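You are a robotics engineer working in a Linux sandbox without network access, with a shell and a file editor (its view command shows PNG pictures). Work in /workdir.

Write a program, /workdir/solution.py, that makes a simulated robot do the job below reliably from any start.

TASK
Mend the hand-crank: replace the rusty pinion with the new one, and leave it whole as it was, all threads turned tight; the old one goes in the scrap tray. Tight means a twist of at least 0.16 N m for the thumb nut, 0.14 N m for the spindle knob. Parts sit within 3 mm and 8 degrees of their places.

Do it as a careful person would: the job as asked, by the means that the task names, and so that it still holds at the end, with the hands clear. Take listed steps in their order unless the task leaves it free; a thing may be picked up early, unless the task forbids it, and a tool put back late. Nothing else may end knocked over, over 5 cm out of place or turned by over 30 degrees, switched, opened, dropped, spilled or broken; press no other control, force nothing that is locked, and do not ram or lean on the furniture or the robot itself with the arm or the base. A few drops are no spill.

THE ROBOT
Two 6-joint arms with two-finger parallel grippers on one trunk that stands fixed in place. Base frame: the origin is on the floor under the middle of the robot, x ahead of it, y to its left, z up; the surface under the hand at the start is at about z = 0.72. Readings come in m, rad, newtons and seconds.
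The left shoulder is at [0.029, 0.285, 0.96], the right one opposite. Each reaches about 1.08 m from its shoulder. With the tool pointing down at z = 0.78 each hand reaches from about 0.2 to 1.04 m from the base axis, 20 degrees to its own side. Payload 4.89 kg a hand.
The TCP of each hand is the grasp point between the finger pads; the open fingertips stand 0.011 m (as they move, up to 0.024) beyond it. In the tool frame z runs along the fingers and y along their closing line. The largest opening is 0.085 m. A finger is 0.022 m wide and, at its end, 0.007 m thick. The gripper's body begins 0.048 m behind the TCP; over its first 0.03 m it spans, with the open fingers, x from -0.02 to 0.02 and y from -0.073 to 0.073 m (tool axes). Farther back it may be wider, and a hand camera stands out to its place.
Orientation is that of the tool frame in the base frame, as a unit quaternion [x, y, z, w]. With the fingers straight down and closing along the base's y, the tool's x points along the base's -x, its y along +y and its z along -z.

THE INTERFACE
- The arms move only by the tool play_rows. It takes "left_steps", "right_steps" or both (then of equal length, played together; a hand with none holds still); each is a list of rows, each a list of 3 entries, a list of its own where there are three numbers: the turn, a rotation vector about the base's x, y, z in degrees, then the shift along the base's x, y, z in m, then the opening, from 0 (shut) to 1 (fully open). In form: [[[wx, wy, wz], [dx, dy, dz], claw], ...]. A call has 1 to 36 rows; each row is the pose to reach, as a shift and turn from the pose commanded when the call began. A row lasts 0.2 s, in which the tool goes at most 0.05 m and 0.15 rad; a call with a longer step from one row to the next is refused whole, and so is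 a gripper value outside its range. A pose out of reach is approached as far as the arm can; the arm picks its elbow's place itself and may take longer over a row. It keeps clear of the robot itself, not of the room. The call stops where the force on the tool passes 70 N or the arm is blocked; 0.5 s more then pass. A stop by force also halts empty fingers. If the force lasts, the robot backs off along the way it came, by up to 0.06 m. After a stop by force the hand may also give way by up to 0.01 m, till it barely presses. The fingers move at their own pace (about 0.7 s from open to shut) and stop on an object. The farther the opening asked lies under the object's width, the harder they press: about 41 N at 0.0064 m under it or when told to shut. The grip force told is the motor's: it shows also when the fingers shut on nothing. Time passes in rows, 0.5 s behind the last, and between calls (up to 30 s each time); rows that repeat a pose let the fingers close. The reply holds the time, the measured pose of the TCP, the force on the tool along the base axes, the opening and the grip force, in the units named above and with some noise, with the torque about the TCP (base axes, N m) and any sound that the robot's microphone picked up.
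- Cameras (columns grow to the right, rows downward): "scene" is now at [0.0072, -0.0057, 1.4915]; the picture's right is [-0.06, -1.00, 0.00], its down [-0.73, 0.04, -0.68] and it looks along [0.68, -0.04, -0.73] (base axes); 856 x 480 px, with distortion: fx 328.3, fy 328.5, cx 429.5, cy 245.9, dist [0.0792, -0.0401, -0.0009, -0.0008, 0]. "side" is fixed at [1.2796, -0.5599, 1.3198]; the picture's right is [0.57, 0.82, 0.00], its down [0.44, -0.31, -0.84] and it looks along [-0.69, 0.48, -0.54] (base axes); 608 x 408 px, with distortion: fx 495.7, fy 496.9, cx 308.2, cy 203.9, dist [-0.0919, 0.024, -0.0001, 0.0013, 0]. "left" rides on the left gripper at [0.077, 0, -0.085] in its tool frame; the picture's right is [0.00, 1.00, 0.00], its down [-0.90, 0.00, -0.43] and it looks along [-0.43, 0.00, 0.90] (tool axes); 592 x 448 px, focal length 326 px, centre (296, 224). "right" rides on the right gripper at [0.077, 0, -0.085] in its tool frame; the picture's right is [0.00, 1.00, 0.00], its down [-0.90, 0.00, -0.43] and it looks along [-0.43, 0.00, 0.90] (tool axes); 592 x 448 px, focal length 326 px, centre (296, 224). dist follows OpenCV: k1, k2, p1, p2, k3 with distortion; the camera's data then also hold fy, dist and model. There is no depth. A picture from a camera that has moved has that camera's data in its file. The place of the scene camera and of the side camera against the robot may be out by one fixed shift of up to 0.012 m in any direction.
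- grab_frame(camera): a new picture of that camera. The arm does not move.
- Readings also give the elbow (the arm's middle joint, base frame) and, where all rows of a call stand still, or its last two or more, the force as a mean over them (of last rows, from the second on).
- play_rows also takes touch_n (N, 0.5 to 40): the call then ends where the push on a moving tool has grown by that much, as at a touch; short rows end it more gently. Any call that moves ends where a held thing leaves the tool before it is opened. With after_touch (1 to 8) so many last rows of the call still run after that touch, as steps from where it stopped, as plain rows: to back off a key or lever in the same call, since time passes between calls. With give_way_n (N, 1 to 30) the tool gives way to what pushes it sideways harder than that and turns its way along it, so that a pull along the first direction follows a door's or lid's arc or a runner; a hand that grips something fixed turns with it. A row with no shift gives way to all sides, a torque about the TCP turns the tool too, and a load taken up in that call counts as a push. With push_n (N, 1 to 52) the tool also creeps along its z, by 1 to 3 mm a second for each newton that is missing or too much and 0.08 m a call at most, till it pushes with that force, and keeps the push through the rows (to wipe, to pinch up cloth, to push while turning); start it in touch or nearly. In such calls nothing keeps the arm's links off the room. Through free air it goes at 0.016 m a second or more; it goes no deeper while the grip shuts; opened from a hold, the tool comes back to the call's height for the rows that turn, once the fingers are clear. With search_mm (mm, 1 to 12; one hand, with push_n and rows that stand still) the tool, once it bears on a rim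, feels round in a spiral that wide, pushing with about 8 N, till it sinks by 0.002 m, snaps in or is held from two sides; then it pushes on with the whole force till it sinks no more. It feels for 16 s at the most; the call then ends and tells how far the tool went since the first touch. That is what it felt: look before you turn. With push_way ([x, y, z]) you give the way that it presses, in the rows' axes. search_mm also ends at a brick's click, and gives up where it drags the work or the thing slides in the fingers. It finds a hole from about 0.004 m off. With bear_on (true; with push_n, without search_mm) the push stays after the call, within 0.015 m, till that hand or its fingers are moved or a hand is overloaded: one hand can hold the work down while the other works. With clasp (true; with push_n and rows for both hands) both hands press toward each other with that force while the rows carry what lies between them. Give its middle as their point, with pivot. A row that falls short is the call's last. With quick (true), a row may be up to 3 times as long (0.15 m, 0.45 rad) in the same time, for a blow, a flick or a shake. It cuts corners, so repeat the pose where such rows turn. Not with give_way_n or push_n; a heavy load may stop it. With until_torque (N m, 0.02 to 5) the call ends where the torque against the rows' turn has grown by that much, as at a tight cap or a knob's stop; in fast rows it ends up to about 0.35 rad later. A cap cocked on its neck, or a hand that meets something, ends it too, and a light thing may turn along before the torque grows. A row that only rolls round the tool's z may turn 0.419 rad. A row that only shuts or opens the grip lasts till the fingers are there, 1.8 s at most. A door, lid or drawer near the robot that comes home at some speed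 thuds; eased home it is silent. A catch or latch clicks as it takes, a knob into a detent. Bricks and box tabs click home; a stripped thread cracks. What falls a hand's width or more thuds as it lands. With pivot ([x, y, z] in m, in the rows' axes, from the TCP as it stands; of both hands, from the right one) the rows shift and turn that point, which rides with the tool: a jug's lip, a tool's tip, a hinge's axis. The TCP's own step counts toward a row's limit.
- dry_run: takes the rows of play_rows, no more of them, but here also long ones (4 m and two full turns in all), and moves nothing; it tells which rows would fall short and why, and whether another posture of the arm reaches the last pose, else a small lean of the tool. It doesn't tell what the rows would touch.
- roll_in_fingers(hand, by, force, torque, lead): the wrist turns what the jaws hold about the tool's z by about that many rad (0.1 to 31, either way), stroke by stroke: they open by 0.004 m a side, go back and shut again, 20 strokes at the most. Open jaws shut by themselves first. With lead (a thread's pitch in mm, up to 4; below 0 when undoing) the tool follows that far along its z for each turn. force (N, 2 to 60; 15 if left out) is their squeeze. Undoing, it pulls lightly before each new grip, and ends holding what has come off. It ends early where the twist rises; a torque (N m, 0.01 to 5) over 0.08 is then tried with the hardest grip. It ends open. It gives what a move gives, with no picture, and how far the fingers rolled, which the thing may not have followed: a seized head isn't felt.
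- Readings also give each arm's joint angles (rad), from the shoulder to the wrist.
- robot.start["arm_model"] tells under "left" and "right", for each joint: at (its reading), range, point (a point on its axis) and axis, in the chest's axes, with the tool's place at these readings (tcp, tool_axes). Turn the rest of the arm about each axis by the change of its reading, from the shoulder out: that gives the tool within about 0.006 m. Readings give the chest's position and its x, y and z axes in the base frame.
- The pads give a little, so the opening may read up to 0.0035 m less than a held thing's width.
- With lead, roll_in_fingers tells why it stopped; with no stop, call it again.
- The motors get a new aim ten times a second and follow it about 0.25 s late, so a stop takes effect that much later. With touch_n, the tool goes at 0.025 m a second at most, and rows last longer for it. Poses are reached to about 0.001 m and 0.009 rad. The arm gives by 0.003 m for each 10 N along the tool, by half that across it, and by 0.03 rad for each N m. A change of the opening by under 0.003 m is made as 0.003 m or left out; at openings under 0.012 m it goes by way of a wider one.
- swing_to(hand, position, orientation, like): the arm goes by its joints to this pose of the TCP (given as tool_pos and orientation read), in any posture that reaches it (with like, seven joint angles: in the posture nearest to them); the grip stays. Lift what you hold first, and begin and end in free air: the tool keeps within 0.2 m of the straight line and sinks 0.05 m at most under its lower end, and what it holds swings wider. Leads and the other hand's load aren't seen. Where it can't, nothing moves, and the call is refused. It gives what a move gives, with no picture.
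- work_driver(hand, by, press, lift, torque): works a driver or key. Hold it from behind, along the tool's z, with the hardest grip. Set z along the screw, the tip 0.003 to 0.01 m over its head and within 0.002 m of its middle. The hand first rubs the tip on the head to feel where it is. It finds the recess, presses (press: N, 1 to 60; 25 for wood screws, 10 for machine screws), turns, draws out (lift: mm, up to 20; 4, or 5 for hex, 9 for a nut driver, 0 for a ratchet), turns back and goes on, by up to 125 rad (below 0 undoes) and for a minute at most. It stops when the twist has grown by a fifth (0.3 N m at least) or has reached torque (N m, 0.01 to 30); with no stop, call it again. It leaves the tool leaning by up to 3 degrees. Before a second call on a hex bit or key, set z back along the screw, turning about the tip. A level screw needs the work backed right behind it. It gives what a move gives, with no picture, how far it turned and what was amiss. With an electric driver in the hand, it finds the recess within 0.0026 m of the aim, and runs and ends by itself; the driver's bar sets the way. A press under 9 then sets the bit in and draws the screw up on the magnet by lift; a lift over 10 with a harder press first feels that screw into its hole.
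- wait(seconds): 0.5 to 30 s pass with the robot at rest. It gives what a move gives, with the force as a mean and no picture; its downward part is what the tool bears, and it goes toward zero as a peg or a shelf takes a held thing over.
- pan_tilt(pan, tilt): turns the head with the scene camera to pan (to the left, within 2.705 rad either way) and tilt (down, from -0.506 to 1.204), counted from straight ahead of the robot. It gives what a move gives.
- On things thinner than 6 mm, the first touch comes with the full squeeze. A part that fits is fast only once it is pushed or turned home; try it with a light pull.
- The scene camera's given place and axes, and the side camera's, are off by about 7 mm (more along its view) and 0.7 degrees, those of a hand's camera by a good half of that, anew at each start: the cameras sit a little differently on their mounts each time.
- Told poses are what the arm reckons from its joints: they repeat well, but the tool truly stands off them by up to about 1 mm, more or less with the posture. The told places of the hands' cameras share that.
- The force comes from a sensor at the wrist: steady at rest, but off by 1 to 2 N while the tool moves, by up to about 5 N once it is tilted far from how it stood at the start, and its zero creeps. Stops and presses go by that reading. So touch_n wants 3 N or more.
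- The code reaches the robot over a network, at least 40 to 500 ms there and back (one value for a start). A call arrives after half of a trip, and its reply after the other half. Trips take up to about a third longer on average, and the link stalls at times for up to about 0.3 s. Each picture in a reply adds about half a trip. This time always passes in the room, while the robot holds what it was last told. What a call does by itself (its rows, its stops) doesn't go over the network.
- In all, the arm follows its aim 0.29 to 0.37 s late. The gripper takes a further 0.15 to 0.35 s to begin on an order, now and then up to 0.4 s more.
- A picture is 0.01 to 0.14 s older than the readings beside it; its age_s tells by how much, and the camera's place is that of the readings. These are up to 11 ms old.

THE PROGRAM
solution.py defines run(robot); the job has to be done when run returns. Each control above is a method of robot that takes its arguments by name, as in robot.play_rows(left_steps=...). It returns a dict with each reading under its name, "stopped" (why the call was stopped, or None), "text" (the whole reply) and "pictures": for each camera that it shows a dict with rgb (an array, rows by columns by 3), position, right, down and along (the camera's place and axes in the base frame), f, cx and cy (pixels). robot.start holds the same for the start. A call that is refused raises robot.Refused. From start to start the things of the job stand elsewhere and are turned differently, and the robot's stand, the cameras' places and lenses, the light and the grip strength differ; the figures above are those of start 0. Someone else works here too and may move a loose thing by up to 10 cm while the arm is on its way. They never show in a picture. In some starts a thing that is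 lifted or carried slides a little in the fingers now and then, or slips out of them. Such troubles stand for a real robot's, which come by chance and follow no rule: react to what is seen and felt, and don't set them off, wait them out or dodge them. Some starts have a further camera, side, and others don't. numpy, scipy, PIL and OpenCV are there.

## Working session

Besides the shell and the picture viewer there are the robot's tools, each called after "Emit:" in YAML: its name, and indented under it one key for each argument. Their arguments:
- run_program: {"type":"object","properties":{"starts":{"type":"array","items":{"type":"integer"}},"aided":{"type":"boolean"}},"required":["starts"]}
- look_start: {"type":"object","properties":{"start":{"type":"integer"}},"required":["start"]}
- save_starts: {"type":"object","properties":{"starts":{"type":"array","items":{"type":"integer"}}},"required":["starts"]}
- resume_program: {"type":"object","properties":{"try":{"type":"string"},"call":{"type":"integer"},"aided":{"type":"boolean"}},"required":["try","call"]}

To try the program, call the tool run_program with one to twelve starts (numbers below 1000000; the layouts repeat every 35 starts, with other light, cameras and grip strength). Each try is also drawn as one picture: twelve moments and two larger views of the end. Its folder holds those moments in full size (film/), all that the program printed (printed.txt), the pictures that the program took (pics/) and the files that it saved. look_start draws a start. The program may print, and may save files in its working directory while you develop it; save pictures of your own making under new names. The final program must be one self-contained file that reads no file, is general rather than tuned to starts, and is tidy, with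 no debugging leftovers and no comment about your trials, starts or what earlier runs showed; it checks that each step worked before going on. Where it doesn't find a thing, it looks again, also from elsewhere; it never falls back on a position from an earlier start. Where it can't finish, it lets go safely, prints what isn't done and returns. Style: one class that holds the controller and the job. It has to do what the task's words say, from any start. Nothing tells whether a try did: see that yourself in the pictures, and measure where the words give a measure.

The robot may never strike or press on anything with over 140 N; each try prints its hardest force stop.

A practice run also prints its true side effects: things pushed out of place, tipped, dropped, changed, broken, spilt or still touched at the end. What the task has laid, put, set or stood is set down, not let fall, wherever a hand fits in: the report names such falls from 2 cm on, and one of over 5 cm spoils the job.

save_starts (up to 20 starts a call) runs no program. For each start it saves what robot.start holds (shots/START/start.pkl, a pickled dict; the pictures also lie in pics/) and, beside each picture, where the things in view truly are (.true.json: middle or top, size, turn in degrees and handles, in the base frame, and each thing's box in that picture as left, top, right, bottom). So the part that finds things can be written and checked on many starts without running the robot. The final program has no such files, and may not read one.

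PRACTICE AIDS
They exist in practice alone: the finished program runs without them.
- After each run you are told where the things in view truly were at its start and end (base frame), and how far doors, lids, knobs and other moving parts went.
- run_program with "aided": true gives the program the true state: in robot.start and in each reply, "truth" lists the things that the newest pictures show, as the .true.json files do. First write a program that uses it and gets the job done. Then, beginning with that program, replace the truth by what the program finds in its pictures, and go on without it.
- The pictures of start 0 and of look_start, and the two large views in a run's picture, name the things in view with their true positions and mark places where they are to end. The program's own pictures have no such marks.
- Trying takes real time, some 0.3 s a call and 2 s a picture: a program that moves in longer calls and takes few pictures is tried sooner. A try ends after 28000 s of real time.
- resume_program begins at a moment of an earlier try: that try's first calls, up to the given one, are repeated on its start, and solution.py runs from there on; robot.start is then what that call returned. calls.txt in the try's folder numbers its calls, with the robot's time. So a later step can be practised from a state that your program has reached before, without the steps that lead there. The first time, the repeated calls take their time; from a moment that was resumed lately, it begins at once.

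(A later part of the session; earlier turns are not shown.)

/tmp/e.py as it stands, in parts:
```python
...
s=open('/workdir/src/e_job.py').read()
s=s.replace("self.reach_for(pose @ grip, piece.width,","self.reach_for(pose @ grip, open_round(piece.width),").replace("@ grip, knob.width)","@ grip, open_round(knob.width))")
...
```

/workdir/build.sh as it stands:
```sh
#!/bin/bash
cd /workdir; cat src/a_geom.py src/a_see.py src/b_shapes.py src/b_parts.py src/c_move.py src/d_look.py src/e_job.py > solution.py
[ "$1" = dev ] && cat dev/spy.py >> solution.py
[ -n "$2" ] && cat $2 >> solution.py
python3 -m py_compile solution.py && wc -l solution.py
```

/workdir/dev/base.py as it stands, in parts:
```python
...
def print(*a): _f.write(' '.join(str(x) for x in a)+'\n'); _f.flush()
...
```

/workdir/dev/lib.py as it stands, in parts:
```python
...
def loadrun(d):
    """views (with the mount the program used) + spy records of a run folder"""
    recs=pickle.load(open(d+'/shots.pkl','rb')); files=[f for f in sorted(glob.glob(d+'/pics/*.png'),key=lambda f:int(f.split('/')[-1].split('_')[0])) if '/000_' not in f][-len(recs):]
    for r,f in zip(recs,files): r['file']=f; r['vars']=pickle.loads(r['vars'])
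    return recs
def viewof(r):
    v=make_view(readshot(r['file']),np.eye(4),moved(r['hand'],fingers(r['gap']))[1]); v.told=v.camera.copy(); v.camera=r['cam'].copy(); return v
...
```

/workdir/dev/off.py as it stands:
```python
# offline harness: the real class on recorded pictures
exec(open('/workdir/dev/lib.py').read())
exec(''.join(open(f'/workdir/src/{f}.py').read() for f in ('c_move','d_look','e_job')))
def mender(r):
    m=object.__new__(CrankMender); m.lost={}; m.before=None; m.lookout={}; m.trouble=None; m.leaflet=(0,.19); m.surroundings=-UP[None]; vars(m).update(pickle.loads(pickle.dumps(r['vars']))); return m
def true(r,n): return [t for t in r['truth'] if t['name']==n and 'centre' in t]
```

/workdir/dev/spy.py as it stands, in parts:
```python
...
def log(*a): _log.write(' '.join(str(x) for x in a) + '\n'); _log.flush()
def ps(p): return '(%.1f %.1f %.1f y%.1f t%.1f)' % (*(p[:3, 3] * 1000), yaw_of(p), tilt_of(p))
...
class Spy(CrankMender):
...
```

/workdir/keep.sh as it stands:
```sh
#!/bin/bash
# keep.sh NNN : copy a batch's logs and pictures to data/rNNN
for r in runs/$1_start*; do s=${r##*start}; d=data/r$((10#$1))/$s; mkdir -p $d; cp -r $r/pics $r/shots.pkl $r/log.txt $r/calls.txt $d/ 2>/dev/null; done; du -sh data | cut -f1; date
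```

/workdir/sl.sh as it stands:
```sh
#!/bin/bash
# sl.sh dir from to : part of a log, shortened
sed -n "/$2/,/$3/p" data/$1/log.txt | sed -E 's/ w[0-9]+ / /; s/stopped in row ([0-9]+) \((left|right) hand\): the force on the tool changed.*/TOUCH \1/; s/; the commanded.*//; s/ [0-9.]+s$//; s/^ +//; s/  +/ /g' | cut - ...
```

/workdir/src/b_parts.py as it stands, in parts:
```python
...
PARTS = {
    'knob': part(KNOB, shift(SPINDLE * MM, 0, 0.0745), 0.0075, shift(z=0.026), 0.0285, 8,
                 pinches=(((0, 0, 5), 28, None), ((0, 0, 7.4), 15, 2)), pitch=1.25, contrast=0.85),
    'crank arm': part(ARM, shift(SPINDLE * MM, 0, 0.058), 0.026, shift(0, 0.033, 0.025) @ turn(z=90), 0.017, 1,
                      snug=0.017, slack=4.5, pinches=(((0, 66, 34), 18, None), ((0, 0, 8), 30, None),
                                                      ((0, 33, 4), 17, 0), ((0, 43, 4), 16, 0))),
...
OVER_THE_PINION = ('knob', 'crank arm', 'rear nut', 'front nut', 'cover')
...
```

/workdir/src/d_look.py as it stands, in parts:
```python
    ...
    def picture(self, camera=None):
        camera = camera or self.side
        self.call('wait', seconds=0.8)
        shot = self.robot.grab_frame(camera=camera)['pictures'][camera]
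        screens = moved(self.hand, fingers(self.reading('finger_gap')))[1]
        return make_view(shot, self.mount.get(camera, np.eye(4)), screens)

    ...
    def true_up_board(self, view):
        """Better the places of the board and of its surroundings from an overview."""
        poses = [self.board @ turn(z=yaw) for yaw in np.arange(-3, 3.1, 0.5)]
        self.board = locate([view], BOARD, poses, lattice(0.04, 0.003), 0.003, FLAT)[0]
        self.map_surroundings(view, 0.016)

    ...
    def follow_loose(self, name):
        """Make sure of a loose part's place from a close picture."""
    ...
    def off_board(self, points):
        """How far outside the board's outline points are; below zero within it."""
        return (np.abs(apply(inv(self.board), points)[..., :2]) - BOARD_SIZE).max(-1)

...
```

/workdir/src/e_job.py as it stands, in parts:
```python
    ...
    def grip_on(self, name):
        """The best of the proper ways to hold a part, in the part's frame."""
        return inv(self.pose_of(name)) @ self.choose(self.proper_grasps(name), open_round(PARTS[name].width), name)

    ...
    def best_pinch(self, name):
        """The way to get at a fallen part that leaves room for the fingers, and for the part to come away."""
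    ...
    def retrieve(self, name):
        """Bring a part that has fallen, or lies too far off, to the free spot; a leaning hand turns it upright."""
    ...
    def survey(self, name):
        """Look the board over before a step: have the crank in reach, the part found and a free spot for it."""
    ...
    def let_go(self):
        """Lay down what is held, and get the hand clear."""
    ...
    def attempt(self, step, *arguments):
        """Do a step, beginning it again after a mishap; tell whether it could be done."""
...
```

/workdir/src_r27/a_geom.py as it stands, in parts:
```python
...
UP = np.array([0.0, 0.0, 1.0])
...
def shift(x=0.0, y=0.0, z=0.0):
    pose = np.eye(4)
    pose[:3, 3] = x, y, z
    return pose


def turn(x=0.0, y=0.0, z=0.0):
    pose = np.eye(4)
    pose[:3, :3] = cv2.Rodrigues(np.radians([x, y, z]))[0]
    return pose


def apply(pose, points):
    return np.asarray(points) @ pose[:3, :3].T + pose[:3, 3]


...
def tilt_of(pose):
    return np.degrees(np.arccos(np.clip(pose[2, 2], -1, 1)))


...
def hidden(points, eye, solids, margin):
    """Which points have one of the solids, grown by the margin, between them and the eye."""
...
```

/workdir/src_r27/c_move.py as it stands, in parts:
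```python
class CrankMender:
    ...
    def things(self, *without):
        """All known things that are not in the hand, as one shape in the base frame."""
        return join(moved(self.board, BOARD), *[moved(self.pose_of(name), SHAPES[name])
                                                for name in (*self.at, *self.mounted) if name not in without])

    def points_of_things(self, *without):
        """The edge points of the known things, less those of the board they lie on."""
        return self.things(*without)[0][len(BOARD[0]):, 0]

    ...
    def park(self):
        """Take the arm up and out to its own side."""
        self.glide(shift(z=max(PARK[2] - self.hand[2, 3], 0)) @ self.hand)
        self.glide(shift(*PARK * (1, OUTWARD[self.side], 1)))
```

```bash
cd /workdir && cat > /tmp/a.py <<'E'
exec(open('/workdir/dev/off.py').read())
R=loadrun('data/r27/109'); m=mender(R[51]); type(m).hand=R[51]['hand']
h,w,g=m.best_pinch('cover'); print(ps(h),w,g,ps(inv(m.at['cover'])@h))
# the cover moved at random, in all recorded runs
rng=np.random.default_rng(0); from collections import Counter; C=Counter()
for d in sorted(glob.glob('data/r2[37]/*')):
    R=loadrun(d)
    for name in ('cover','crank arm','knob'):
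        k=next(k for k,r in enumerate(R) if 'new pinion' in r['vars']['mounted']); m=mender(R[k]); type(m).hand=R[k]['hand']
        kk=next(k for k in range(1,25) if R[k]['by']=='overview' and R[k]['vars']['side'] in R[k]['vars']['mount']); m.leaflet=R[1]['vars']['leaflet']; m.true_up_board(viewof(R[kk]))
        p0=m.at[name]; side=m.side; T=KDTree(m.points_of_things(name)[:,:2]); n=0
        for _ in range(200):
            a=rng.uniform(0,360); m.at[name]=shift(*apply(turn(z=a),(rng.uniform(.04,.1),0,0)))@p0@turn(z=rng.uniform(-20,20)); P=apply(m.at[name],PARTS[name].points)
            if m.off_board(P).max()>.01 or T.query(P[:,:2])[0].min()<.006 or hidden(P,P.mean(0)+UP,m.things(name)[1],0).any(): continue
            n+=1
            if n>6: break
            res='FAIL'
            for m.side in (side,m.other_side):
                try: m.grip_on(name); res='proper'
                except RuntimeError:
                    try: h,w,g=m.best_pinch(name); res='pinch t%d'%(round(tilt_of(h)/20)*20)
                    except RuntimeError: continue
                res+='' if m.side==side else ' other'; break
            m.side=side; C[name,res]+=1
            if res=='FAIL': print(d,name,ps(m.at[name]))
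print(sorted(C.items()))
E
time python3 /tmp/a.py
```

```text
(956.4 -195.0 771.1 y89.1 t10.0) 0.019 0.031 (-55.2 -0.0 42.3 y180.0 t10.0)
data/r27/109 cover (975.7 -147.9 728.6 y-87.6 t0.0)
data/r27/109 cover (976.4 -158.8 728.6 y-80.2 t0.0)
[(('cover', 'FAIL'), 2), (('cover', 'pinch t0'), 9), (('cover', 'pinch t20'), 3), (('cover', 'pinch t40'), 1), (('cover', 'pinch t40 other'), 1), (('cover', 'proper'), 127), (('crank arm', 'pinch t0'), 8), (('crank arm', 'pinch t20'), 22), (('crank arm', 'proper'), 114), (('knob', 'pinch t20'), 27), (('knob', 'proper'), 117)]
real	2m28.035s
user	2m27.831s
sys	0m0.803s
```

```bash
cd /workdir && cat > dev/x_ear.py <<'E'

# practice scaffold: takes the cover by its ears and the arm by its other places
def _mend(s):
    rng = np.random.default_rng(int(s.robot.start['pictures']['right']['rgb'][::7, ::7].sum()))
    if not s.attempt(s.prepare): return
    for n in OVER_THE_PINION:
        if not s.attempt(s.take_off, n): return
    plain = s.pinches_on
    def odd(n):
        s.survey(n)
        want, x = rng.choice([0, 0, 20, 40]), rng.choice([-1, 1]); pose = s.at[n]
        s.pinches_on = lambda n: [(c + abs(tilt_of(h) - want) / 8 + 3 * (n == 'cover') * ((inv(pose) @ h)[0, 3] * x < 0), (h, w, g)) for c, (h, w, g) in list(plain(n))[4:]]
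        try: s.retrieve(n)
        finally: s.pinches_on = plain
        s.follow_loose(n)
    for n in ('cover', 'cover', 'crank arm', 'cover'):
        log('STEP odd', n)
        try: odd(n)
        except RuntimeError as e:
            log('TROUBLE', e); s.notes.append('odd ' + str(e)); s.let_go(); s.attempt(s.take_off, n)
    s.attempt(s.scrap, 'rusty pinion') and s.attempt(s.put_on, 'new pinion') and s.attempt(s.put_on, 'cover')
    s.park()
Spy.mend = _mend
_sd = Spy.set_down
def _set_down(s, hand):
    if s.held == 'cover': s.picture()
    _sd(s, hand)
Spy.set_down = _set_down
E
rm -rf src_r28; cp -r src src_r28; ./build.sh dev dev/x_ear.py; python3 -c "import solution"; python3 dev/t_geo.py | head -3
```

```text
1694 solution.py
0 r 130 r t5 sp32 lee167 | 1 r 180 r t0 sp47 lee211 | 2 l 1 draw21 l t35 sp9 lee56
3 r 105 r t15 sp33 lee141 | 4 r 21 r t0 sp151 lee86 | 5 l 27 l t30 sp25 lee62
6 r 28 r t25 sp30 lee55 | 7 r 107 r t10 sp29 lee145 | 8 r 74 r t15 sp22 lee108
```

Emit:
run_program:
  starts: [74,71,75,76,78,79,80,81,82,84,92,93]
  aided: true

```text
start 74: the program ran to its end; ended at 912 s after 211 calls; force stops 0; side effects: hc cover is still touched; picture: runs/028_start74/film.png
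truly, at the start (base frame, m): crank back plate middle [0.826, -0.031, 0.769], turned -99.0 degrees; large gear middle [0.828, -0.018, 0.772], turned -99.0 degrees; new pinion middle [0.769, 0.217, 0.738], turned -30.0 degrees; gear cover middle [0.826, -0.031, 0.758], turned -99.0 degrees; crank arm middle [0.858, -0.023, 0.807], turned -99.0 degrees; thumb nut middle [0.838, 0.039, 0.778], turned -99.0 degrees; thumb nut middle [0.814, -0.101, 0.778], turned -99.0 degrees; spindle knob middle [0.828, -0.018, 0.809], turned -99.0 degrees; scrap tray top [0.805, -0.205, 0.731], turned -96.0 degrees; scrap tray middle [0.805, -0.205, 0.738], turned -96.0 degrees
truly, at the end (base frame, m): crank back plate middle [0.826, -0.031, 0.769], turned -99.0 degrees; large gear middle [0.828, -0.018, 0.772], turned -99.0 degrees; new pinion middle [0.768, 0.217, 0.738], turned -30.0 degrees; gear cover middle [0.916, -0.193, 0.765], turned -66.0 degrees; crank arm middle [0.905, -0.311, 0.749], turned -127.0 degrees; thumb nut middle [0.922, -0.108, 0.733], turned -158.0 degrees; thumb nut middle [0.795, 0.118, 0.733], turned 174.0 degrees; spindle knob middle [0.8, -0.305, 0.734], turned 128.0 degrees; rusty pinion middle [0.82, -0.065, 0.754], turned -84.0 degrees; scrap tray top [0.805, -0.205, 0.731], turned -96.0 degrees; scrap tray middle [0.805, -0.205, 0.738], turned -96.0 degrees; green felt board middle [0.886, -0.012, 0.73], turned -96.0 degrees; crank leaflet middle [1.153, -0.076, 0.853], turned -100.0 degrees; pink washing basket middle [0.848, -0.48, 0.75], turned -96.0 degrees; yellow baby t-shirt middle [0.853, -0.486, 0.756], its own corners (two of the hem, then the upper outer ends) [[0.817, -0.502, 0.731], [0.809, -0.437, 0.726], [0.819, -0.422, 0.725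], [0.912, -0.543, 0.725]], the middle of its top edge [0.846, -0.449, 0.758], 21% lying open; lantern frame middle [0.871, -0.231, 0.36], turned -96.0 degrees
CRASH                                 ~~~~~~~~~~~~^^^^^^^^^^^^^^^^^^^^^^^^^^^^^^^^^^^^^^^^^^^^^^^^^^^^^^^^^^^^^^^^^^^^^^^^^^^^^
AttributeError: Can't get local object '_mend.<locals>.odd.<locals>.<lambda>'

cpu 35 wall 14:49:44+2679 []

start 71: the program ran to its end; ended at 966 s after 210 calls; force stops 0; side effects: hc cover is still touched; picture: runs/028_start71/film.png
truly, at the start (base frame, m): crank back plate middle [0.675, -0.135, 0.769], turned 0.0 degrees; large gear middle [0.662, -0.135, 0.772], turned 0.0 degrees; new pinion middle [0.509, -0.201, 0.738], turned -172.0 degrees; gear cover middle [0.675, -0.135, 0.758], turned 0.0 degrees; crank arm middle [0.662, -0.105, 0.807], turned 0.0 degrees; thumb nut middle [0.604, -0.135, 0.778], turned 0.0 degrees; thumb nut middle [0.746, -0.135, 0.778], turned 0.0 degrees; spindle knob middle [0.662, -0.135, 0.809], turned 0.0 degrees; scrap tray top [0.868, -0.076, 0.731], turned -82.0 degrees; crank leaflet middle [0.705, 0.17, 0.853], turned 3.0 degrees; green felt board middle [0.719, -0.117, 0.73], turned -2.0 degrees
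truly, at the end (base frame, m): crank back plate middle [0.675, -0.135, 0.769], turned 0.0 degrees; large gear middle [0.662, -0.136, 0.772], turned 0.0 degrees; new pinion middle [0.509, -0.201, 0.738], turned -172.0 degrees; gear cover middle [0.519, -0.059, 0.767], turned 27.0 degrees; crank arm middle [0.841, -0.191, 0.749], turned -61.0 degrees; thumb nut middle [0.691, -0.032, 0.733], turned 88.0 degrees; thumb nut middle [0.761, -0.034, 0.733], turned 57.0 degrees; spindle knob middle [0.447, -0.174, 0.734], turned -32.0 degrees; rusty pinion middle [0.71, -0.135, 0.754], turned 15.0 degrees; scrap tray top [0.868, -0.076, 0.731], turned -82.0 degrees; green felt board middle [0.719, -0.117, 0.73], turned -2.0 degrees; crank leaflet middle [0.705, 0.17, 0.853], turned 3.0 degrees; scrap tray middle [0.868, -0.076, 0.738], turned -82.0 degrees; teal pile middle [0.251, -0.082, 0.77], turned -2.0 degrees; folded baby t-shirt middle [0.253, -0.075, 0.75], turned -1.0 degrees; folded baby t-shirt middle [0.251, -0.079, 0.73], turned -2.0 degrees
CRASH                                 ~~~~~~~~~~~~^^^^^^^^^^^^^^^^^^^^^^^^^^^^^^^^^^^^^^^^^^^^^^^^^^^^^^^^^^^^^^^^^^^^^^^^^^^^^
AttributeError: Can't get local object '_mend.<locals>.odd.<locals>.<lambda>'

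cpu 32 wall 14:49:44+2787 []

start 75: the program ran to its end; ended at 955 s after 212 calls; force stops 0; side effects: hc cover is still touched; picture: runs/028_start75/film.png
truly, at the start (base frame, m): crank back plate middle [0.831, 0.118, 0.769], turned -4.0 degrees; large gear middle [0.819, 0.119, 0.772], turned -4.0 degrees; new pinion middle [0.611, 0.046, 0.738], turned -173.0 degrees; gear cover middle [0.831, 0.118, 0.758], turned -4.0 degrees; crank arm middle [0.821, 0.149, 0.807], turned -4.0 degrees; thumb nut middle [0.761, 0.123, 0.778], turned -4.0 degrees; thumb nut middle [0.902, 0.113, 0.778], turned -4.0 degrees; spindle knob middle [0.819, 0.119, 0.809], turned -4.0 degrees; scrap tray top [1.011, 0.049, 0.731], turned 6.0 degrees; crank leaflet middle [0.713, 0.376, 0.853], turned 6.0 degrees; green felt board middle [0.805, 0.087, 0.73], turned 6.0 degrees; teal pile middle [0.337, 0.065, 0.77], turned 6.0 degrees; folded baby t-shirt middle [0.338, 0.072, 0.75], turned 6.0 degrees; folded baby t-shirt middle [0.337, 0.068, 0.73], turned 5.0 degrees
truly, at the end (base frame, m): crank back plate middle [0.831, 0.118, 0.769], turned -4.0 degrees; large gear middle [0.819, 0.118, 0.772], turned -4.0 degrees; new pinion middle [0.611, 0.046, 0.738], turned -173.0 degrees; gear cover middle [0.557, 0.128, 0.767], turned -24.0 degrees; crank arm middle [0.762, 0.007, 0.749], turned -84.0 degrees; thumb nut middle [0.853, 0.008, 0.733], turned -54.0 degrees; thumb nut middle [0.688, 0.05, 0.733], turned -24.0 degrees; spindle knob middle [0.689, 0.141, 0.734], turned 8.0 degrees; rusty pinion middle [0.866, 0.115, 0.754], turned 11.0 degrees; scrap tray top [1.011, 0.049, 0.731], turned 6.0 degrees; teal pile middle [0.337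, 0.065, 0.77], turned 6.0 degrees; folded baby t-shirt middle [0.338, 0.072, 0.75], turned 6.0 degrees; folded baby t-shirt middle [0.337, 0.068, 0.73], turned 5.0 degrees; crank leaflet middle [0.713, 0.376, 0.853], turned 6.0 degrees; green felt board middle [0.805, 0.087, 0.73], turned 6.0 degrees
CRASH                                 ~~~~~~~~~~~~^^^^^^^^^^^^^^^^^^^^^^^^^^^^^^^^^^^^^^^^^^^^^^^^^^^^^^^^^^^^^^^^^^^^^^^^^^^^^
AttributeError: Can't get local object '_mend.<locals>.odd.<locals>.<lambda>'

cpu 33 wall 14:48:59+2830 []

start 76: the program ran to its end; ended at 881 s after 209 calls; force stops 0; side effects: hc cover is still touched; picture: runs/028_start76/film.png
truly, at the start (base frame, m): crank back plate middle [0.822, -0.056, 0.769], turned -20.0 degrees; large gear middle [0.809, -0.051, 0.772], turned -20.0 degrees; new pinion middle [0.678, -0.157, 0.738], turned -63.0 degrees; gear cover middle [0.822, -0.056, 0.758], turned -20.0 degrees; crank arm middle [0.82, -0.023, 0.807], turned -20.0 degrees; thumb nut middle [0.755, -0.031, 0.778], turned -20.0 degrees; thumb nut middle [0.888, -0.08, 0.778], turned -20.0 degrees; spindle knob middle [0.809, -0.051, 0.809], turned -20.0 degrees; scrap tray top [1.001, -0.083, 0.731], turned 2.0 degrees; crank leaflet middle [0.798, 0.248, 0.853], turned 4.0 degrees
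truly, at the end (base frame, m): crank back plate middle [0.822, -0.056, 0.769], turned -20.0 degrees; large gear middle [0.809, -0.052, 0.772], turned -20.0 degrees; new pinion middle [0.678, -0.157, 0.738], turned -63.0 degrees; gear cover middle [0.661, 0.016, 0.767], turned 32.0 degrees; crank arm middle [0.535, -0.088, 0.749], turned 32.0 degrees; thumb nut middle [0.826, 0.057, 0.733], turned -120.0 degrees; thumb nut middle [0.547, 0.038, 0.733], turned -5.0 degrees; spindle knob middle [0.67, -0.098, 0.734], turned 16.0 degrees; rusty pinion middle [0.854, -0.068, 0.754], turned -5.0 degrees; scrap tray top [1.001, -0.083, 0.731], turned 2.0 degrees; green felt board middle [0.8, -0.028, 0.73], turned 2.0 degrees; crank leaflet middle [0.798, 0.248, 0.853], turned 4.0 degrees; scrap tray middle [1.001, -0.083, 0.738], turned 2.0 degrees; teal pile middle [0.331, -0.018, 0.77], turned 2.0 degrees; folded baby t-shirt middle [0.332, -0.011, 0.75], turned 2.0 degrees; folded baby t-shirt middle [0.331, -0.016, 0.73], turned 1.0 degrees
CRASH                                 ~~~~~~~~~~~~^^^^^^^^^^^^^^^^^^^^^^^^^^^^^^^^^^^^^^^^^^^^^^^^^^^^^^^^^^^^^^^^^^^^^^^^^^^^^
AttributeError: Can't get local object '_mend.<locals>.odd.<locals>.<lambda>'

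cpu 33 wall 14:48:58+2711 []

start 78: the program ran to its end; ended at 987 s after 254 calls; force stops 0; side effects: hc cover is still touched; picture: runs/028_start78/film.png
truly, at the start (base frame, m): crank back plate middle [0.761, -0.064, 0.769], turned -1.0 degrees; large gear middle [0.748, -0.063, 0.772], turned -1.0 degrees; new pinion middle [0.656, -0.156, 0.738], turned -179.0 degrees; gear cover middle [0.761, -0.064, 0.758], turned -1.0 degrees; crank arm middle [0.748, -0.033, 0.807], turned -1.0 degrees; thumb nut middle [0.69, -0.063, 0.778], turned -1.0 degrees; thumb nut middle [0.832, -0.065, 0.778], turned -1.0 degrees; spindle knob middle [0.748, -0.063, 0.809], turned -1.0 degrees; scrap tray top [0.983, -0.125, 0.731], turned -2.0 degrees; crank leaflet middle [0.899, 0.239, 0.853], turned -6.0 degrees
truly, at the end (base frame, m): crank back plate middle [0.761, -0.064, 0.769], turned -1.0 degrees; large gear middle [0.748, -0.064, 0.772], turned -1.0 degrees; new pinion middle [0.656, -0.156, 0.738], turned -179.0 degrees; gear cover middle [0.592, 0.01, 0.768], turned 28.0 degrees; crank arm middle [0.514, -0.107, 0.749], turned -117.0 degrees; thumb nut middle [0.78, 0.039, 0.733], turned 88.0 degrees; thumb nut middle [0.71, 0.041, 0.733], turned 172.0 degrees; spindle knob middle [0.895, -0.067, 0.734], turned -2.0 degrees; rusty pinion middle [0.796, -0.064, 0.754], turned 14.0 degrees; scrap tray top [0.983, -0.125, 0.731], turned -2.0 degrees; green felt board middle [0.785, -0.056, 0.73], turned -2.0 degrees; crank leaflet middle [0.899, 0.239, 0.853], turned -6.0 degrees; teal pile middle [0.319, -0.014, 0.77], turned -2.0 degrees; folded baby t-shirt middle [0.321, -0.007, 0.75], turned -1.0 degrees; folded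 baby t-shirt middle [0.319, -0.012, 0.73], turned -2.0 degrees; scrap tray middle [0.983, -0.125, 0.738], turned -2.0 degrees
CRASH                                 ~~~~~~~~~~~~^^^^^^^^^^^^^^^^^^^^^^^^^^^^^^^^^^^^^^^^^^^^^^^^^^^^^^^^^^^^^^^^^^^^^^^^^^^^^
AttributeError: Can't get local object '_mend.<locals>.odd.<locals>.<lambda>'

cpu 44 wall 14:50:34+2822 ['t365 crank arm has slipped out of the fingers', 't842 front nut has slipped out of the fingers']

start 79: the program ran to its end; ended at 1063 s after 283 calls; force stops 0; side effects: hc cover is still touched; picture: runs/028_start79/film.png
truly, at the start (base frame, m): crank back plate middle [0.805, -0.072, 0.769], turned -26.0 degrees; large gear middle [0.794, -0.066, 0.772], turned -26.0 degrees; new pinion middle [0.639, -0.077, 0.738], turned -140.0 degrees; gear cover middle [0.805, -0.072, 0.758], turned -26.0 degrees; crank arm middle [0.807, -0.039, 0.807], turned -26.0 degrees; thumb nut middle [0.741, -0.041, 0.778], turned -26.0 degrees; thumb nut middle [0.869, -0.103, 0.778], turned -26.0 degrees; spindle knob middle [0.794, -0.066, 0.809], turned -26.0 degrees; scrap tray top [0.985, -0.114, 0.731], turned -2.0 degrees; crank leaflet middle [0.858, 0.239, 0.853], turned -6.0 degrees; teal pile middle [0.32, -0.006, 0.77], turned -2.0 degrees
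truly, at the end (base frame, m): crank back plate middle [0.806, -0.072, 0.769], turned -26.0 degrees; large gear middle [0.794, -0.066, 0.772], turned -26.0 degrees; new pinion middle [0.699, -0.127, 0.738], turned -134.0 degrees; gear cover middle [0.626, 0.003, 0.767], turned 27.0 degrees; crank arm middle [0.521, -0.084, 0.749], turned 28.0 degrees; thumb nut middle [0.831, 0.039, 0.733], turned -122.0 degrees; thumb nut middle [0.529, 0.02, 0.733], turned 179.0 degrees; spindle knob middle [0.634, -0.104, 0.734], turned -19.0 degrees; scrap tray top [0.985, -0.114, 0.731], turned -2.0 degrees; green felt board middle [0.787, -0.046, 0.73], turned -2.0 degrees; teal pile middle [0.32, -0.006, 0.77], turned -2.0 degrees; folded baby t-shirt middle [0.322, 0.001, 0.75], turned -2.0 degrees; folded baby t-shirt middle [0.32, -0.003, 0.73], turned -3.0 degrees; crank leaflet middle [0.858, 0.239, 0.853], turned -6.0 degrees; scrap tray middle [0.985, -0.114, 0.738], turned -2.0 degrees
CRASH                                 ~~~~~~~~~~~~^^^^^^^^^^^^^^^^^^^^^^^^^^^^^^^^^^^^^^^^^^^^^^^^^^^^^^^^^^^^^^^^^^^^^^^^^^^^^
AttributeError: Can't get local object '_mend.<locals>.odd.<locals>.<lambda>'

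cpu 60 wall 14:49:43+2936 ['t954 cover has slipped out of the fingers']

start 80: the program ran to its end; ended at 973 s after 213 calls; force stops 0; side effects: hc cover is still touched; picture: runs/028_start80/film.png
truly, at the start (base frame, m): crank back plate middle [0.852, 0.181, 0.769], turned -23.0 degrees; large gear middle [0.84, 0.186, 0.772], turned -23.0 degrees; new pinion middle [0.699, 0.068, 0.738], turned 146.0 degrees; gear cover middle [0.852, 0.181, 0.758], turned -23.0 degrees; crank arm middle [0.852, 0.214, 0.807], turned -23.0 degrees; thumb nut middle [0.786, 0.209, 0.778], turned -23.0 degrees; thumb nut middle [0.917, 0.154, 0.778], turned -23.0 degrees; spindle knob middle [0.84, 0.186, 0.809], turned -23.0 degrees; scrap tray top [1.062, 0.109, 0.731], turned 5.0 degrees; crank leaflet middle [0.78, 0.423, 0.853], turned 9.0 degrees; teal pile middle [0.387, 0.124, 0.77], turned 6.0 degrees; folded baby t-shirt middle [0.389, 0.131, 0.75], turned 6.0 degrees; folded baby t-shirt middle [0.387, 0.126, 0.73], turned 5.0 degrees
truly, at the end (base frame, m): crank back plate middle [0.852, 0.181, 0.769], turned -23.0 degrees; large gear middle [0.84, 0.187, 0.772], turned -23.0 degrees; new pinion middle [0.699, 0.068, 0.738], turned 146.0 degrees; gear cover middle [0.67, 0.187, 0.768], turned 34.0 degrees; crank arm middle [0.798, 0.077, 0.749], turned -116.0 degrees; thumb nut middle [0.874, 0.067, 0.733], turned 34.0 degrees; thumb nut middle [0.563, 0.214, 0.733], turned -56.0 degrees; spindle knob middle [0.615, 0.057, 0.734], turned 4.0 degrees; rusty pinion middle [0.883, 0.168, 0.754], turned -8.0 degrees; scrap tray top [1.062, 0.109, 0.731], turned 5.0 degrees; green felt board middle [0.858, 0.151, 0.73],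 turned 5.0 degrees; crank leaflet middle [0.78, 0.423, 0.853], turned 9.0 degrees; teal pile middle [0.387, 0.124, 0.77], turned 6.0 degrees; folded baby t-shirt middle [0.389, 0.131, 0.75], turned 6.0 degrees; folded baby t-shirt middle [0.387, 0.126, 0.73], turned 5.0 degrees; scrap tray middle [1.062, 0.109, 0.738], turned 5.0 degrees
CRASH                                 ~~~~~~~~~~~~^^^^^^^^^^^^^^^^^^^^^^^^^^^^^^^^^^^^^^^^^^^^^^^^^^^^^^^^^^^^^^^^^^^^^^^^^^^^^
AttributeError: Can't get local object '_mend.<locals>.odd.<locals>.<lambda>'

cpu 33 wall 14:50:31+2840 []

start 81: the program ran to its end; ended at 928 s after 212 calls; force stops 0; side effects: hc cover is still touched; picture: runs/028_start81/film.png
truly, at the start (base frame, m): crank back plate middle [0.763, 0.049, 0.769], turned -41.0 degrees; large gear middle [0.753, 0.058, 0.772], turned -41.0 degrees; new pinion middle [0.639, 0.21, 0.738], turned 135.0 degrees; gear cover middle [0.763, 0.049, 0.758], turned -41.0 degrees; crank arm middle [0.773, 0.081, 0.807], turned -41.0 degrees; thumb nut middle [0.709, 0.096, 0.778], turned -41.0 degrees; thumb nut middle [0.816, 0.003, 0.778], turned -41.0 degrees; spindle knob middle [0.753, 0.058, 0.809], turned -41.0 degrees; scrap tray top [0.726, -0.191, 0.731], turned -89.0 degrees; teal pile middle [0.801, 0.479, 0.77], turned -89.0 degrees; yellow baby t-shirt middle [0.819, -0.465, 0.756], its own corners (two of the hem, then the upper outer ends) [[0.785, -0.485, 0.731], [0.77, -0.422, 0.726], [0.777, -0.405, 0.725], [0.885, -0.514, 0.725]], the middle of its top edge [0.807, -0.429, 0.758], 21% lying open; scrap tray middle [0.726, -0.191, 0.738], turned -89.0 degrees; folded baby t-shirt middle [0.808, 0.477, 0.75], turned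 -89.0 degrees; pink washing basket middle [0.813, -0.46, 0.75], turned -89.0 degrees; folded baby t-shirt middle [0.804, 0.479, 0.73], turned -90.0 degrees; green felt board middle [0.784, 0.01, 0.73], turned -89.0 degrees
truly, at the end (base frame, m): crank back plate middle [0.762, 0.049, 0.769], turned -41.0 degrees; large gear middle [0.752, 0.058, 0.772], turned -41.0 degrees; new pinion middle [0.638, 0.21, 0.738], turned 135.0 degrees; gear cover middle [0.851, -0.096, 0.767], turned -120.0 degrees; crank arm middle [0.714, -0.066, 0.749], turned -149.0 degrees; thumb nut middle [0.686, 0.178, 0.733], turned -180.0 degrees; thumb nut middle [0.821, -0.271, 0.733], turned 178.0 degrees; spindle knob middle [0.86, -0.22, 0.734], turned -44.0 degrees; rusty pinion middle [0.788, 0.026, 0.754], turned -26.0 degrees; scrap tray top [0.726, -0.191, 0.731], turned -89.0 degrees; green felt board middle [0.784, 0.01, 0.73], turned -89.0 degrees; crank leaflet middle [1.063, -0.077, 0.853], turned -88.0 degrees; scrap tray middle [0.726, -0.191, 0.738], turned -89.0 degrees; pink washing basket middle [0.813, -0.46, 0.75], turned -89.0 degrees; yellow baby t-shirt middle [0.819, -0.465, 0.756], its own corners (two of the hem, then the upper outer ends) [[0.785, -0.485, 0.731], [0.77, -0.422, 0.726], [0.777, -0.405, 0.725], [0.885, -0.514, 0.725]], the middle of its top edge [0.807, -0.429, 0.758], 21% lying open
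CRASH                                 ~~~~~~~~~~~~^^^^^^^^^^^^^^^^^^^^^^^^^^^^^^^^^^^^^^^^^^^^^^^^^^^^^^^^^^^^^^^^^^^^^^^^^^^^^
AttributeError: Can't get local object '_mend.<locals>.odd.<locals>.<lambda>'

cpu 34 wall 14:48:59+2675 []

start 82: the program ran to its end; ended at 959 s after 240 calls; force stops 0; side effects: hc cover is still touched; picture: runs/028_start82/film.png
truly, at the start (base frame, m): crank back plate middle [0.847, 0.067, 0.769], turned 9.0 degrees; large gear middle [0.834, 0.065, 0.772], turned 9.0 degrees; new pinion middle [0.664, -0.096, 0.738], turned -96.0 degrees; gear cover middle [0.847, 0.067, 0.758], turned 9.0 degrees; crank arm middle [0.829, 0.095, 0.807], turned 9.0 degrees; thumb nut middle [0.777, 0.056, 0.778], turned 9.0 degrees; thumb nut middle [0.917, 0.078, 0.778], turned 9.0 degrees; spindle knob middle [0.834, 0.065, 0.809], turned 9.0 degrees; scrap tray top [1.023, -0.024, 0.731], turned 0.0 degrees; crank leaflet middle [0.898, 0.326, 0.853], turned 2.0 degrees; green felt board middle [0.823, 0.036, 0.73], turned 0.0 degrees
truly, at the end (base frame, m): crank back plate middle [0.83, 0.078, 0.769], turned 8.0 degrees; large gear middle [0.818, 0.076, 0.772], turned 8.0 degrees; new pinion middle [0.664, -0.096, 0.738], turned -96.0 degrees; gear cover middle [0.639, 0.073, 0.767], turned -62.0 degrees; crank arm middle [0.822, -0.04, 0.749], turned -91.0 degrees; thumb nut middle [0.723, -0.049, 0.733], turned -59.0 degrees; thumb nut middle [0.563, 0.0, 0.733], turned 1.0 degrees; spindle knob middle [0.552, 0.11, 0.734], turned 15.0 degrees; rusty pinion middle [0.865, 0.082, 0.754], turned 23.0 degrees; scrap tray top [1.023, -0.023, 0.731], turned 0.0 degrees; green felt board middle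 [0.823, 0.036, 0.73], turned 0.0 degrees; teal pile middle [0.354, 0.058, 0.77], turned 0.0 degrees; folded baby t-shirt middle [0.356, 0.064, 0.75], turned 1.0 degrees; folded baby t-shirt middle [0.354, 0.06, 0.73], turned -1.0 degrees; crank leaflet middle [0.898, 0.326, 0.853], turned 2.0 degrees; scrap tray middle [1.023, -0.023, 0.738], turned 0.0 degrees
CRASH                                 ~~~~~~~~~~~~^^^^^^^^^^^^^^^^^^^^^^^^^^^^^^^^^^^^^^^^^^^^^^^^^^^^^^^^^^^^^^^^^^^^^^^^^^^^^
AttributeError: Can't get local object '_mend.<locals>.odd.<locals>.<lambda>'

cpu 42 wall 14:50:34+2818 []

start 84: the program ran to its end; ended at 934 s after 217 calls; force stops 0; side effects: hc cover is still touched; picture: runs/028_start84/film.png
truly, at the start (base frame, m): crank back plate middle [0.738, -0.191, 0.769], turned 30.0 degrees; large gear middle [0.727, -0.198, 0.772], turned 30.0 degrees; new pinion middle [0.594, -0.239, 0.738], turned -6.0 degrees; gear cover middle [0.738, -0.191, 0.758], turned 30.0 degrees; crank arm middle [0.711, -0.172, 0.807], turned 30.0 degrees; thumb nut middle [0.676, -0.227, 0.778], turned 30.0 degrees; thumb nut middle [0.799, -0.156, 0.778], turned 30.0 degrees; spindle knob middle [0.727, -0.198, 0.809], turned 30.0 degrees; scrap tray top [0.923, -0.203, 0.731], turned 101.0 degrees; crank leaflet middle [0.795, 0.092, 0.853], turned -2.0 degrees; green felt board middle [0.798, -0.21, 0.73], turned -6.0 degrees; teal pile middle [0.332, -0.12, 0.77], turned -7.0 degrees; folded baby t-shirt middle [0.335, -0.113, 0.75], turned -6.0 degrees
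truly, at the end (base frame, m): crank back plate middle [0.738, -0.191, 0.769], turned 30.0 degrees; large gear middle [0.726, -0.198, 0.772], turned 30.0 degrees; new pinion middle [0.594, -0.239, 0.738], turned -6.0 degrees; gear cover middle [0.56, -0.134, 0.768], turned 54.0 degrees; crank arm middle [0.809, -0.298, 0.749], turned -96.0 degrees; thumb nut middle [0.66, -0.109, 0.733], turned -66.0 degrees; thumb nut middle [0.62, -0.285, 0.733], turned 83.0 degrees; spindle knob middle [0.929, -0.31, 0.734], turned -81.0 degrees; rusty pinion middle [0.768, -0.174, 0.754], turned 45.0 degrees; scrap tray top [0.923, -0.203, 0.731], turned 101.0 degrees; green felt board middle [0.798, -0.21, 0.73], turned -6.0 degrees; crank leaflet middle [0.795, 0.092, 0.853], turned -2.0 degrees; teal pile middle [0.332, -0.12, 0.77], turned -7.0 degrees; folded baby t-shirt middle [0.335, -0.113, 0.75], turned -6.0 degrees; folded baby t-shirt middle [0.333, -0.117, 0.73], turned -7.0 degrees; scrap tray middle [0.923, -0.203, 0.738], turned 101.0 degrees
CRASH                                 ~~~~~~~~~~~~^^^^^^^^^^^^^^^^^^^^^^^^^^^^^^^^^^^^^^^^^^^^^^^^^^^^^^^^^^^^^^^^^^^^^^^^^^^^^
AttributeError: Can't get local object '_mend.<locals>.odd.<locals>.<lambda>'

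cpu 33 wall 14:48:59+2825 []

start 92: the program ran to its end; ended at 923 s after 212 calls; force stops 0; side effects: hc cover is still touched; picture: runs/028_start92/film.png
truly, at the start (base frame, m): crank back plate middle [0.722, 0.054, 0.769], turned -83.0 degrees; large gear middle [0.721, 0.067, 0.772], turned -83.0 degrees; new pinion middle [0.582, 0.185, 0.738], turned -52.0 degrees; gear cover middle [0.722, 0.054, 0.758], turned -83.0 degrees; crank arm middle [0.751, 0.071, 0.807], turned -83.0 degrees; thumb nut middle [0.714, 0.125, 0.778], turned -83.0 degrees; thumb nut middle [0.731, -0.016, 0.778], turned -83.0 degrees; spindle knob middle [0.721, 0.067, 0.809], turned -83.0 degrees; scrap tray top [0.657, -0.17, 0.731], turned -88.0 degrees; teal pile middle [0.718, 0.501, 0.77], turned -88.0 degrees; folded baby t-shirt middle [0.725, 0.5, 0.75], turned -88.0 degrees; folded baby t-shirt middle [0.72, 0.501, 0.73], turned -89.0 degrees; scrap tray middle [0.657, -0.17, 0.738], turned -88.0 degrees; yellow baby t-shirt middle [0.757, -0.442, 0.756], its own corners (two of the hem, then the upper outer ends) [[0.724, -0.463, 0.731], [0.706, -0.399, 0.726], [0.713, -0.383, 0.725], [0.824, -0.489, 0.725]], the middle of its top edge [0.744, -0.406, 0.758], 21% lying open; pink washing basket middle [0.751, -0.437, 0.75], turned -88.0 degrees; green felt board middle [0.711, 0.032, 0.73], turned -88.0 degrees
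truly, at the end (base frame, m): crank back plate middle [0.722, 0.054, 0.769], turned -83.0 degrees; large gear middle [0.72, 0.067, 0.772], turned -83.0 degrees; new pinion middle [0.581, 0.185, 0.738], turned -52.0 degrees; gear cover middle [0.776, -0.136, 0.765], turned -58.0 degrees; crank arm middle [0.704, 0.206, 0.749], turned -58.0 degrees; thumb nut middle [0.612, 0.099, 0.733], turned -180.0 degrees; thumb nut middle [0.617, 0.279, 0.733], turned -179.0 degrees; spindle knob middle [0.627, -0.021, 0.734], turned -90.0 degrees; rusty pinion middle [0.726, 0.02, 0.754], turned -68.0 degrees; scrap tray top [0.657, -0.17, 0.731], turned -88.0 degrees; scrap tray middle [0.657, -0.17, 0.738], turned -88.0 degrees; green felt board middle [0.711, 0.032, 0.73], turned -88.0 degrees; crank leaflet middle [0.983, 0.009, 0.853], turned -88.0 degrees; pink washing basket middle [0.751, -0.437, 0.75], turned -88.0 degrees; yellow baby t-shirt middle [0.757, -0.442, 0.756], its own corners (two of the hem, then the upper outer ends) [[0.724, -0.463, 0.731], [0.706, -0.399, 0.726], [0.713, -0.383, 0.725], [0.824, -0.489, 0.725]], the middle of its top edge [0.744, -0.406, 0.758], 21% lying open; teal pile middle [0.718, 0.501, 0.77], turned -88.0 degrees
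CRASH                                 ~~~~~~~~~~~~^^^^^^^^^^^^^^^^^^^^^^^^^^^^^^^^^^^^^^^^^^^^^^^^^^^^^^^^^^^^^^^^^^^^^^^^^^^^^
AttributeError: Can't get local object '_mend.<locals>.odd.<locals>.<lambda>'

cpu 33 wall 14:49:44+2785 []

start 93: the program ran to its end; ended at 1009 s after 235 calls; force stops 0; side effects: hc cover is still touched; picture: runs/028_start93/film.png
truly, at the start (base frame, m): crank back plate middle [0.819, 0.018, 0.769], turned 5.0 degrees; large gear middle [0.806, 0.017, 0.772], turned 5.0 degrees; new pinion middle [0.673, -0.207, 0.737], turned 121.0 degrees; gear cover middle [0.819, 0.018, 0.758], turned 5.0 degrees; crank arm middle [0.803, 0.047, 0.807], turned 5.0 degrees; thumb nut middle [0.748, 0.012, 0.778], turned 5.0 degrees; thumb nut middle [0.889, 0.025, 0.778], turned 5.0 degrees; spindle knob middle [0.806, 0.017, 0.809], turned 5.0 degrees; scrap tray top [1.012, 0.016, 0.731], turned -18.0 degrees; crank leaflet middle [0.894, 0.236, 0.853], turned 1.0 degrees; teal pile middle [0.402, -0.044, 0.77], turned 2.0 degrees; folded baby t-shirt middle [0.404, -0.037, 0.75], turned 3.0 degrees; folded baby t-shirt middle [0.402, -0.041, 0.73], turned 2.0 degrees
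truly, at the end (base frame, m): crank back plate middle [0.791, -0.002, 0.769], turned 6.0 degrees; large gear middle [0.778, -0.004, 0.772], turned 6.0 degrees; new pinion middle [0.673, -0.209, 0.736], turned 121.0 degrees; gear cover middle [0.623, -0.008, 0.768], turned 63.0 degrees; crank arm middle [0.773, -0.117, 0.749], turned -87.0 degrees; thumb nut middle [0.695, -0.15, 0.733], turned -119.0 degrees; thumb nut middle [0.576, -0.144, 0.733], turned -148.0 degrees; spindle knob middle [0.624, -0.143, 0.734], turned -44.0 degrees; rusty pinion middle [0.825, 0.001, 0.754], turned 21.0 degrees; scrap tray top [1.012, 0.016, 0.731], turned -18.0 degrees; green felt board middle [0.871, -0.048, 0.73], turned 2.0 degrees; teal pile middle [0.402, -0.044, 0.77], turned 2.0 degrees; folded baby t-shirt middle [0.404, -0.037, 0.75], turned 3.0 degrees; folded baby t-shirt middle [0.402, -0.041, 0.73], turned 2.0 degrees; crank leaflet middle [0.894, 0.236, 0.853], turned 1.0 degrees; scrap tray middle [1.012, 0.016, 0.738], turned -18.0 degrees
CRASH                                 ~~~~~~~~~~~~^^^^^^^^^^^^^^^^^^^^^^^^^^^^^^^^^^^^^^^^^^^^^^^^^^^^^^^^^^^^^^^^^^^^^^^^^^^^^
AttributeError: Can't get local object '_mend.<locals>.odd.<locals>.<lambda>'

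cpu 36 wall 14:50:33+2776 []
```

```bash
cd /workdir && ./keep.sh 028; for s in 74 76 92; do ./sl.sh r28/$s "STEP odd" "Traceback" 120 | grep -v "overview\|spot"; done; for s in 71 75 78 79 80 81 82 84 93; do grep "set_gap<hold" data/r28/$s/log.txt | tail -1; done; ls runs/028_start76/ runs/028_start76/film | head -30
```

```text
5.0G
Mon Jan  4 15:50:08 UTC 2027
STEP odd cover
t895 travel<retrieve (884.1 -121.1 843.7 y114.0 t40.1) F[-1.0, 0.9, -1.1] g85.3/0 
t896 travel<retrieve (883.4 -121.0 802.2 y113.9 t40.2) F[-1.3, 0.7, -1.3] g85.3/0 
t898 set_gap<reach_for (883.4 -121.0 802.2 y113.9 t40.1) F[-1.3, 0.7, -0.8] g30.7/0 
t899 reach_for<retrieve (886.6 -129.5 790.5 y113.9 t40.1) F[-1.5, 0.4, -2.0] g30.7/0 
t902 feel<reach_for (896.0 -147.7 769.1 y113.9 t40.1) F[-0.9, 0.8, -1.4] g30.7/0 
t904 settle<reach_for (894.8 -147.8 767.9 y114.0 t40.1) F[-1.1, 0.7, -1.5] g30.7/0 
t906 set_gap<hold (894.7 -147.8 767.9 y114.0 t40.1) F[-1.5, 0.6, -1.6] g19.5/35 
t907 draw_out<retrieve (889.9 -136.1 782.7 y114.0 t40.1) F[-1.1, 0.0, -2.8] g19.5/35 
t910 draw_out<retrieve (890.4 -135.8 824.5 y114.0 t40.0) F[-1.1, 1.0, -2.8] g19.5/35 
PIC 34 _set_down cover[ -6.1 13.5 -32.5] dy0 tilt28
Traceback (most recent call last):
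STEP odd cover
t864 travel<retrieve (708.7 45.3 837.5 y31.9 t0.2) F[0.2, -0.6, 0.5] g85.1/0 
t865 travel<retrieve (708.9 45.1 813.7 y31.9 t0.2) F[0.0, 0.1, 0.4] g85.1/0 
t867 set_gap<reach_for (708.9 45.1 814.0 y31.9 t0.2) F[0.2, 0.1, 1.0] g30.8/0 
t868 reach_for<retrieve (709.3 45.0 799.9 y31.9 t0.2) F[-0.1, -0.2, 0.3] g30.8/0 
t870 feel<reach_for (707.9 45.2 770.7 y31.9 t0.2) F[-0.3, 0.2, 0.4] g30.8/0 
t873 settle<reach_for (708.8 45.3 769.7 y31.9 t0.2) F[-0.1, 0.0, 0.8] g30.8/0 
t874 set_gap<hold (708.8 45.4 769.8 y31.9 t0.2) F[0.0, -0.1, 0.8] g19.6/30 
t876 draw_out<retrieve (708.9 45.2 789.3 y31.9 t0.2) F[0.2, 0.0, -0.5] g19.6/30 
t879 draw_out<retrieve (709.1 45.3 829.1 y31.9 t0.2) F[0.0, -0.1, -0.6] g19.6/30 
PIC 34 _set_down cover[ 12.5 8.8 -33.9] dy0 tilt29
Traceback (most recent call last):
STEP odd cover
t905 travel<retrieve (758.6 -106.5 838.5 y-58.7 t39.9) F[-0.6, 0.7, -0.9] g85.2/0 
t906 travel<retrieve (758.8 -106.4 803.4 y-58.7 t39.9) F[-0.8, -0.2, -0.5] g85.2/0 
t908 set_gap<reach_for (758.8 -106.4 803.2 y-58.7 t39.9) F[-0.4, -0.1, -0.3] g31.2/0 
t909 reach_for<retrieve (753.5 -98.2 792.8 y-58.7 t39.9) F[-1.0, 0.0, -0.4] g31.2/0 
t912 feel<reach_for (743.3 -82.7 768.8 y-58.7 t39.9) F[-0.1, -0.5, -0.4] g31.2/0 
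t914 settle<reach_for (743.3 -81.8 768.9 y-58.7 t39.9) F[-0.4, -0.6, -0.3] g31.2/0 
t916 set_gap<hold (743.3 -81.8 768.9 y-58.7 t39.9) F[-0.2, -0.7, -0.4] g19.6/36 
t918 draw_out<retrieve (750.9 -92.0 783.3 y-58.7 t39.9) F[-1.4, 0.1, -1.8] g19.6/36 
t921 draw_out<retrieve (749.6 -93.4 824.6 y-58.7 t40.0) F[0.1, -0.5, -2.3] g19.6/36 
PIC 34 _set_down rusty pinion[ 0.4 1.6 -0.5] dy-0 tilt0; cover[ -7.3 12.7 -32.2] dy1 tilt28
Traceback (most recent call last):
runs/028_start76/:
calls.txt
film
film.png
log.txt
pics
printed.txt
shots.pkl
solution.py

runs/028_start76/film:
00_0s.png
01_15s.png
02_33s.png
03_61s.png
04_78s.png
05_99s.png
06_185s.png
07_326s.png
08_382s.png
09_592s.png
10_787s.png
11_881s.png
```

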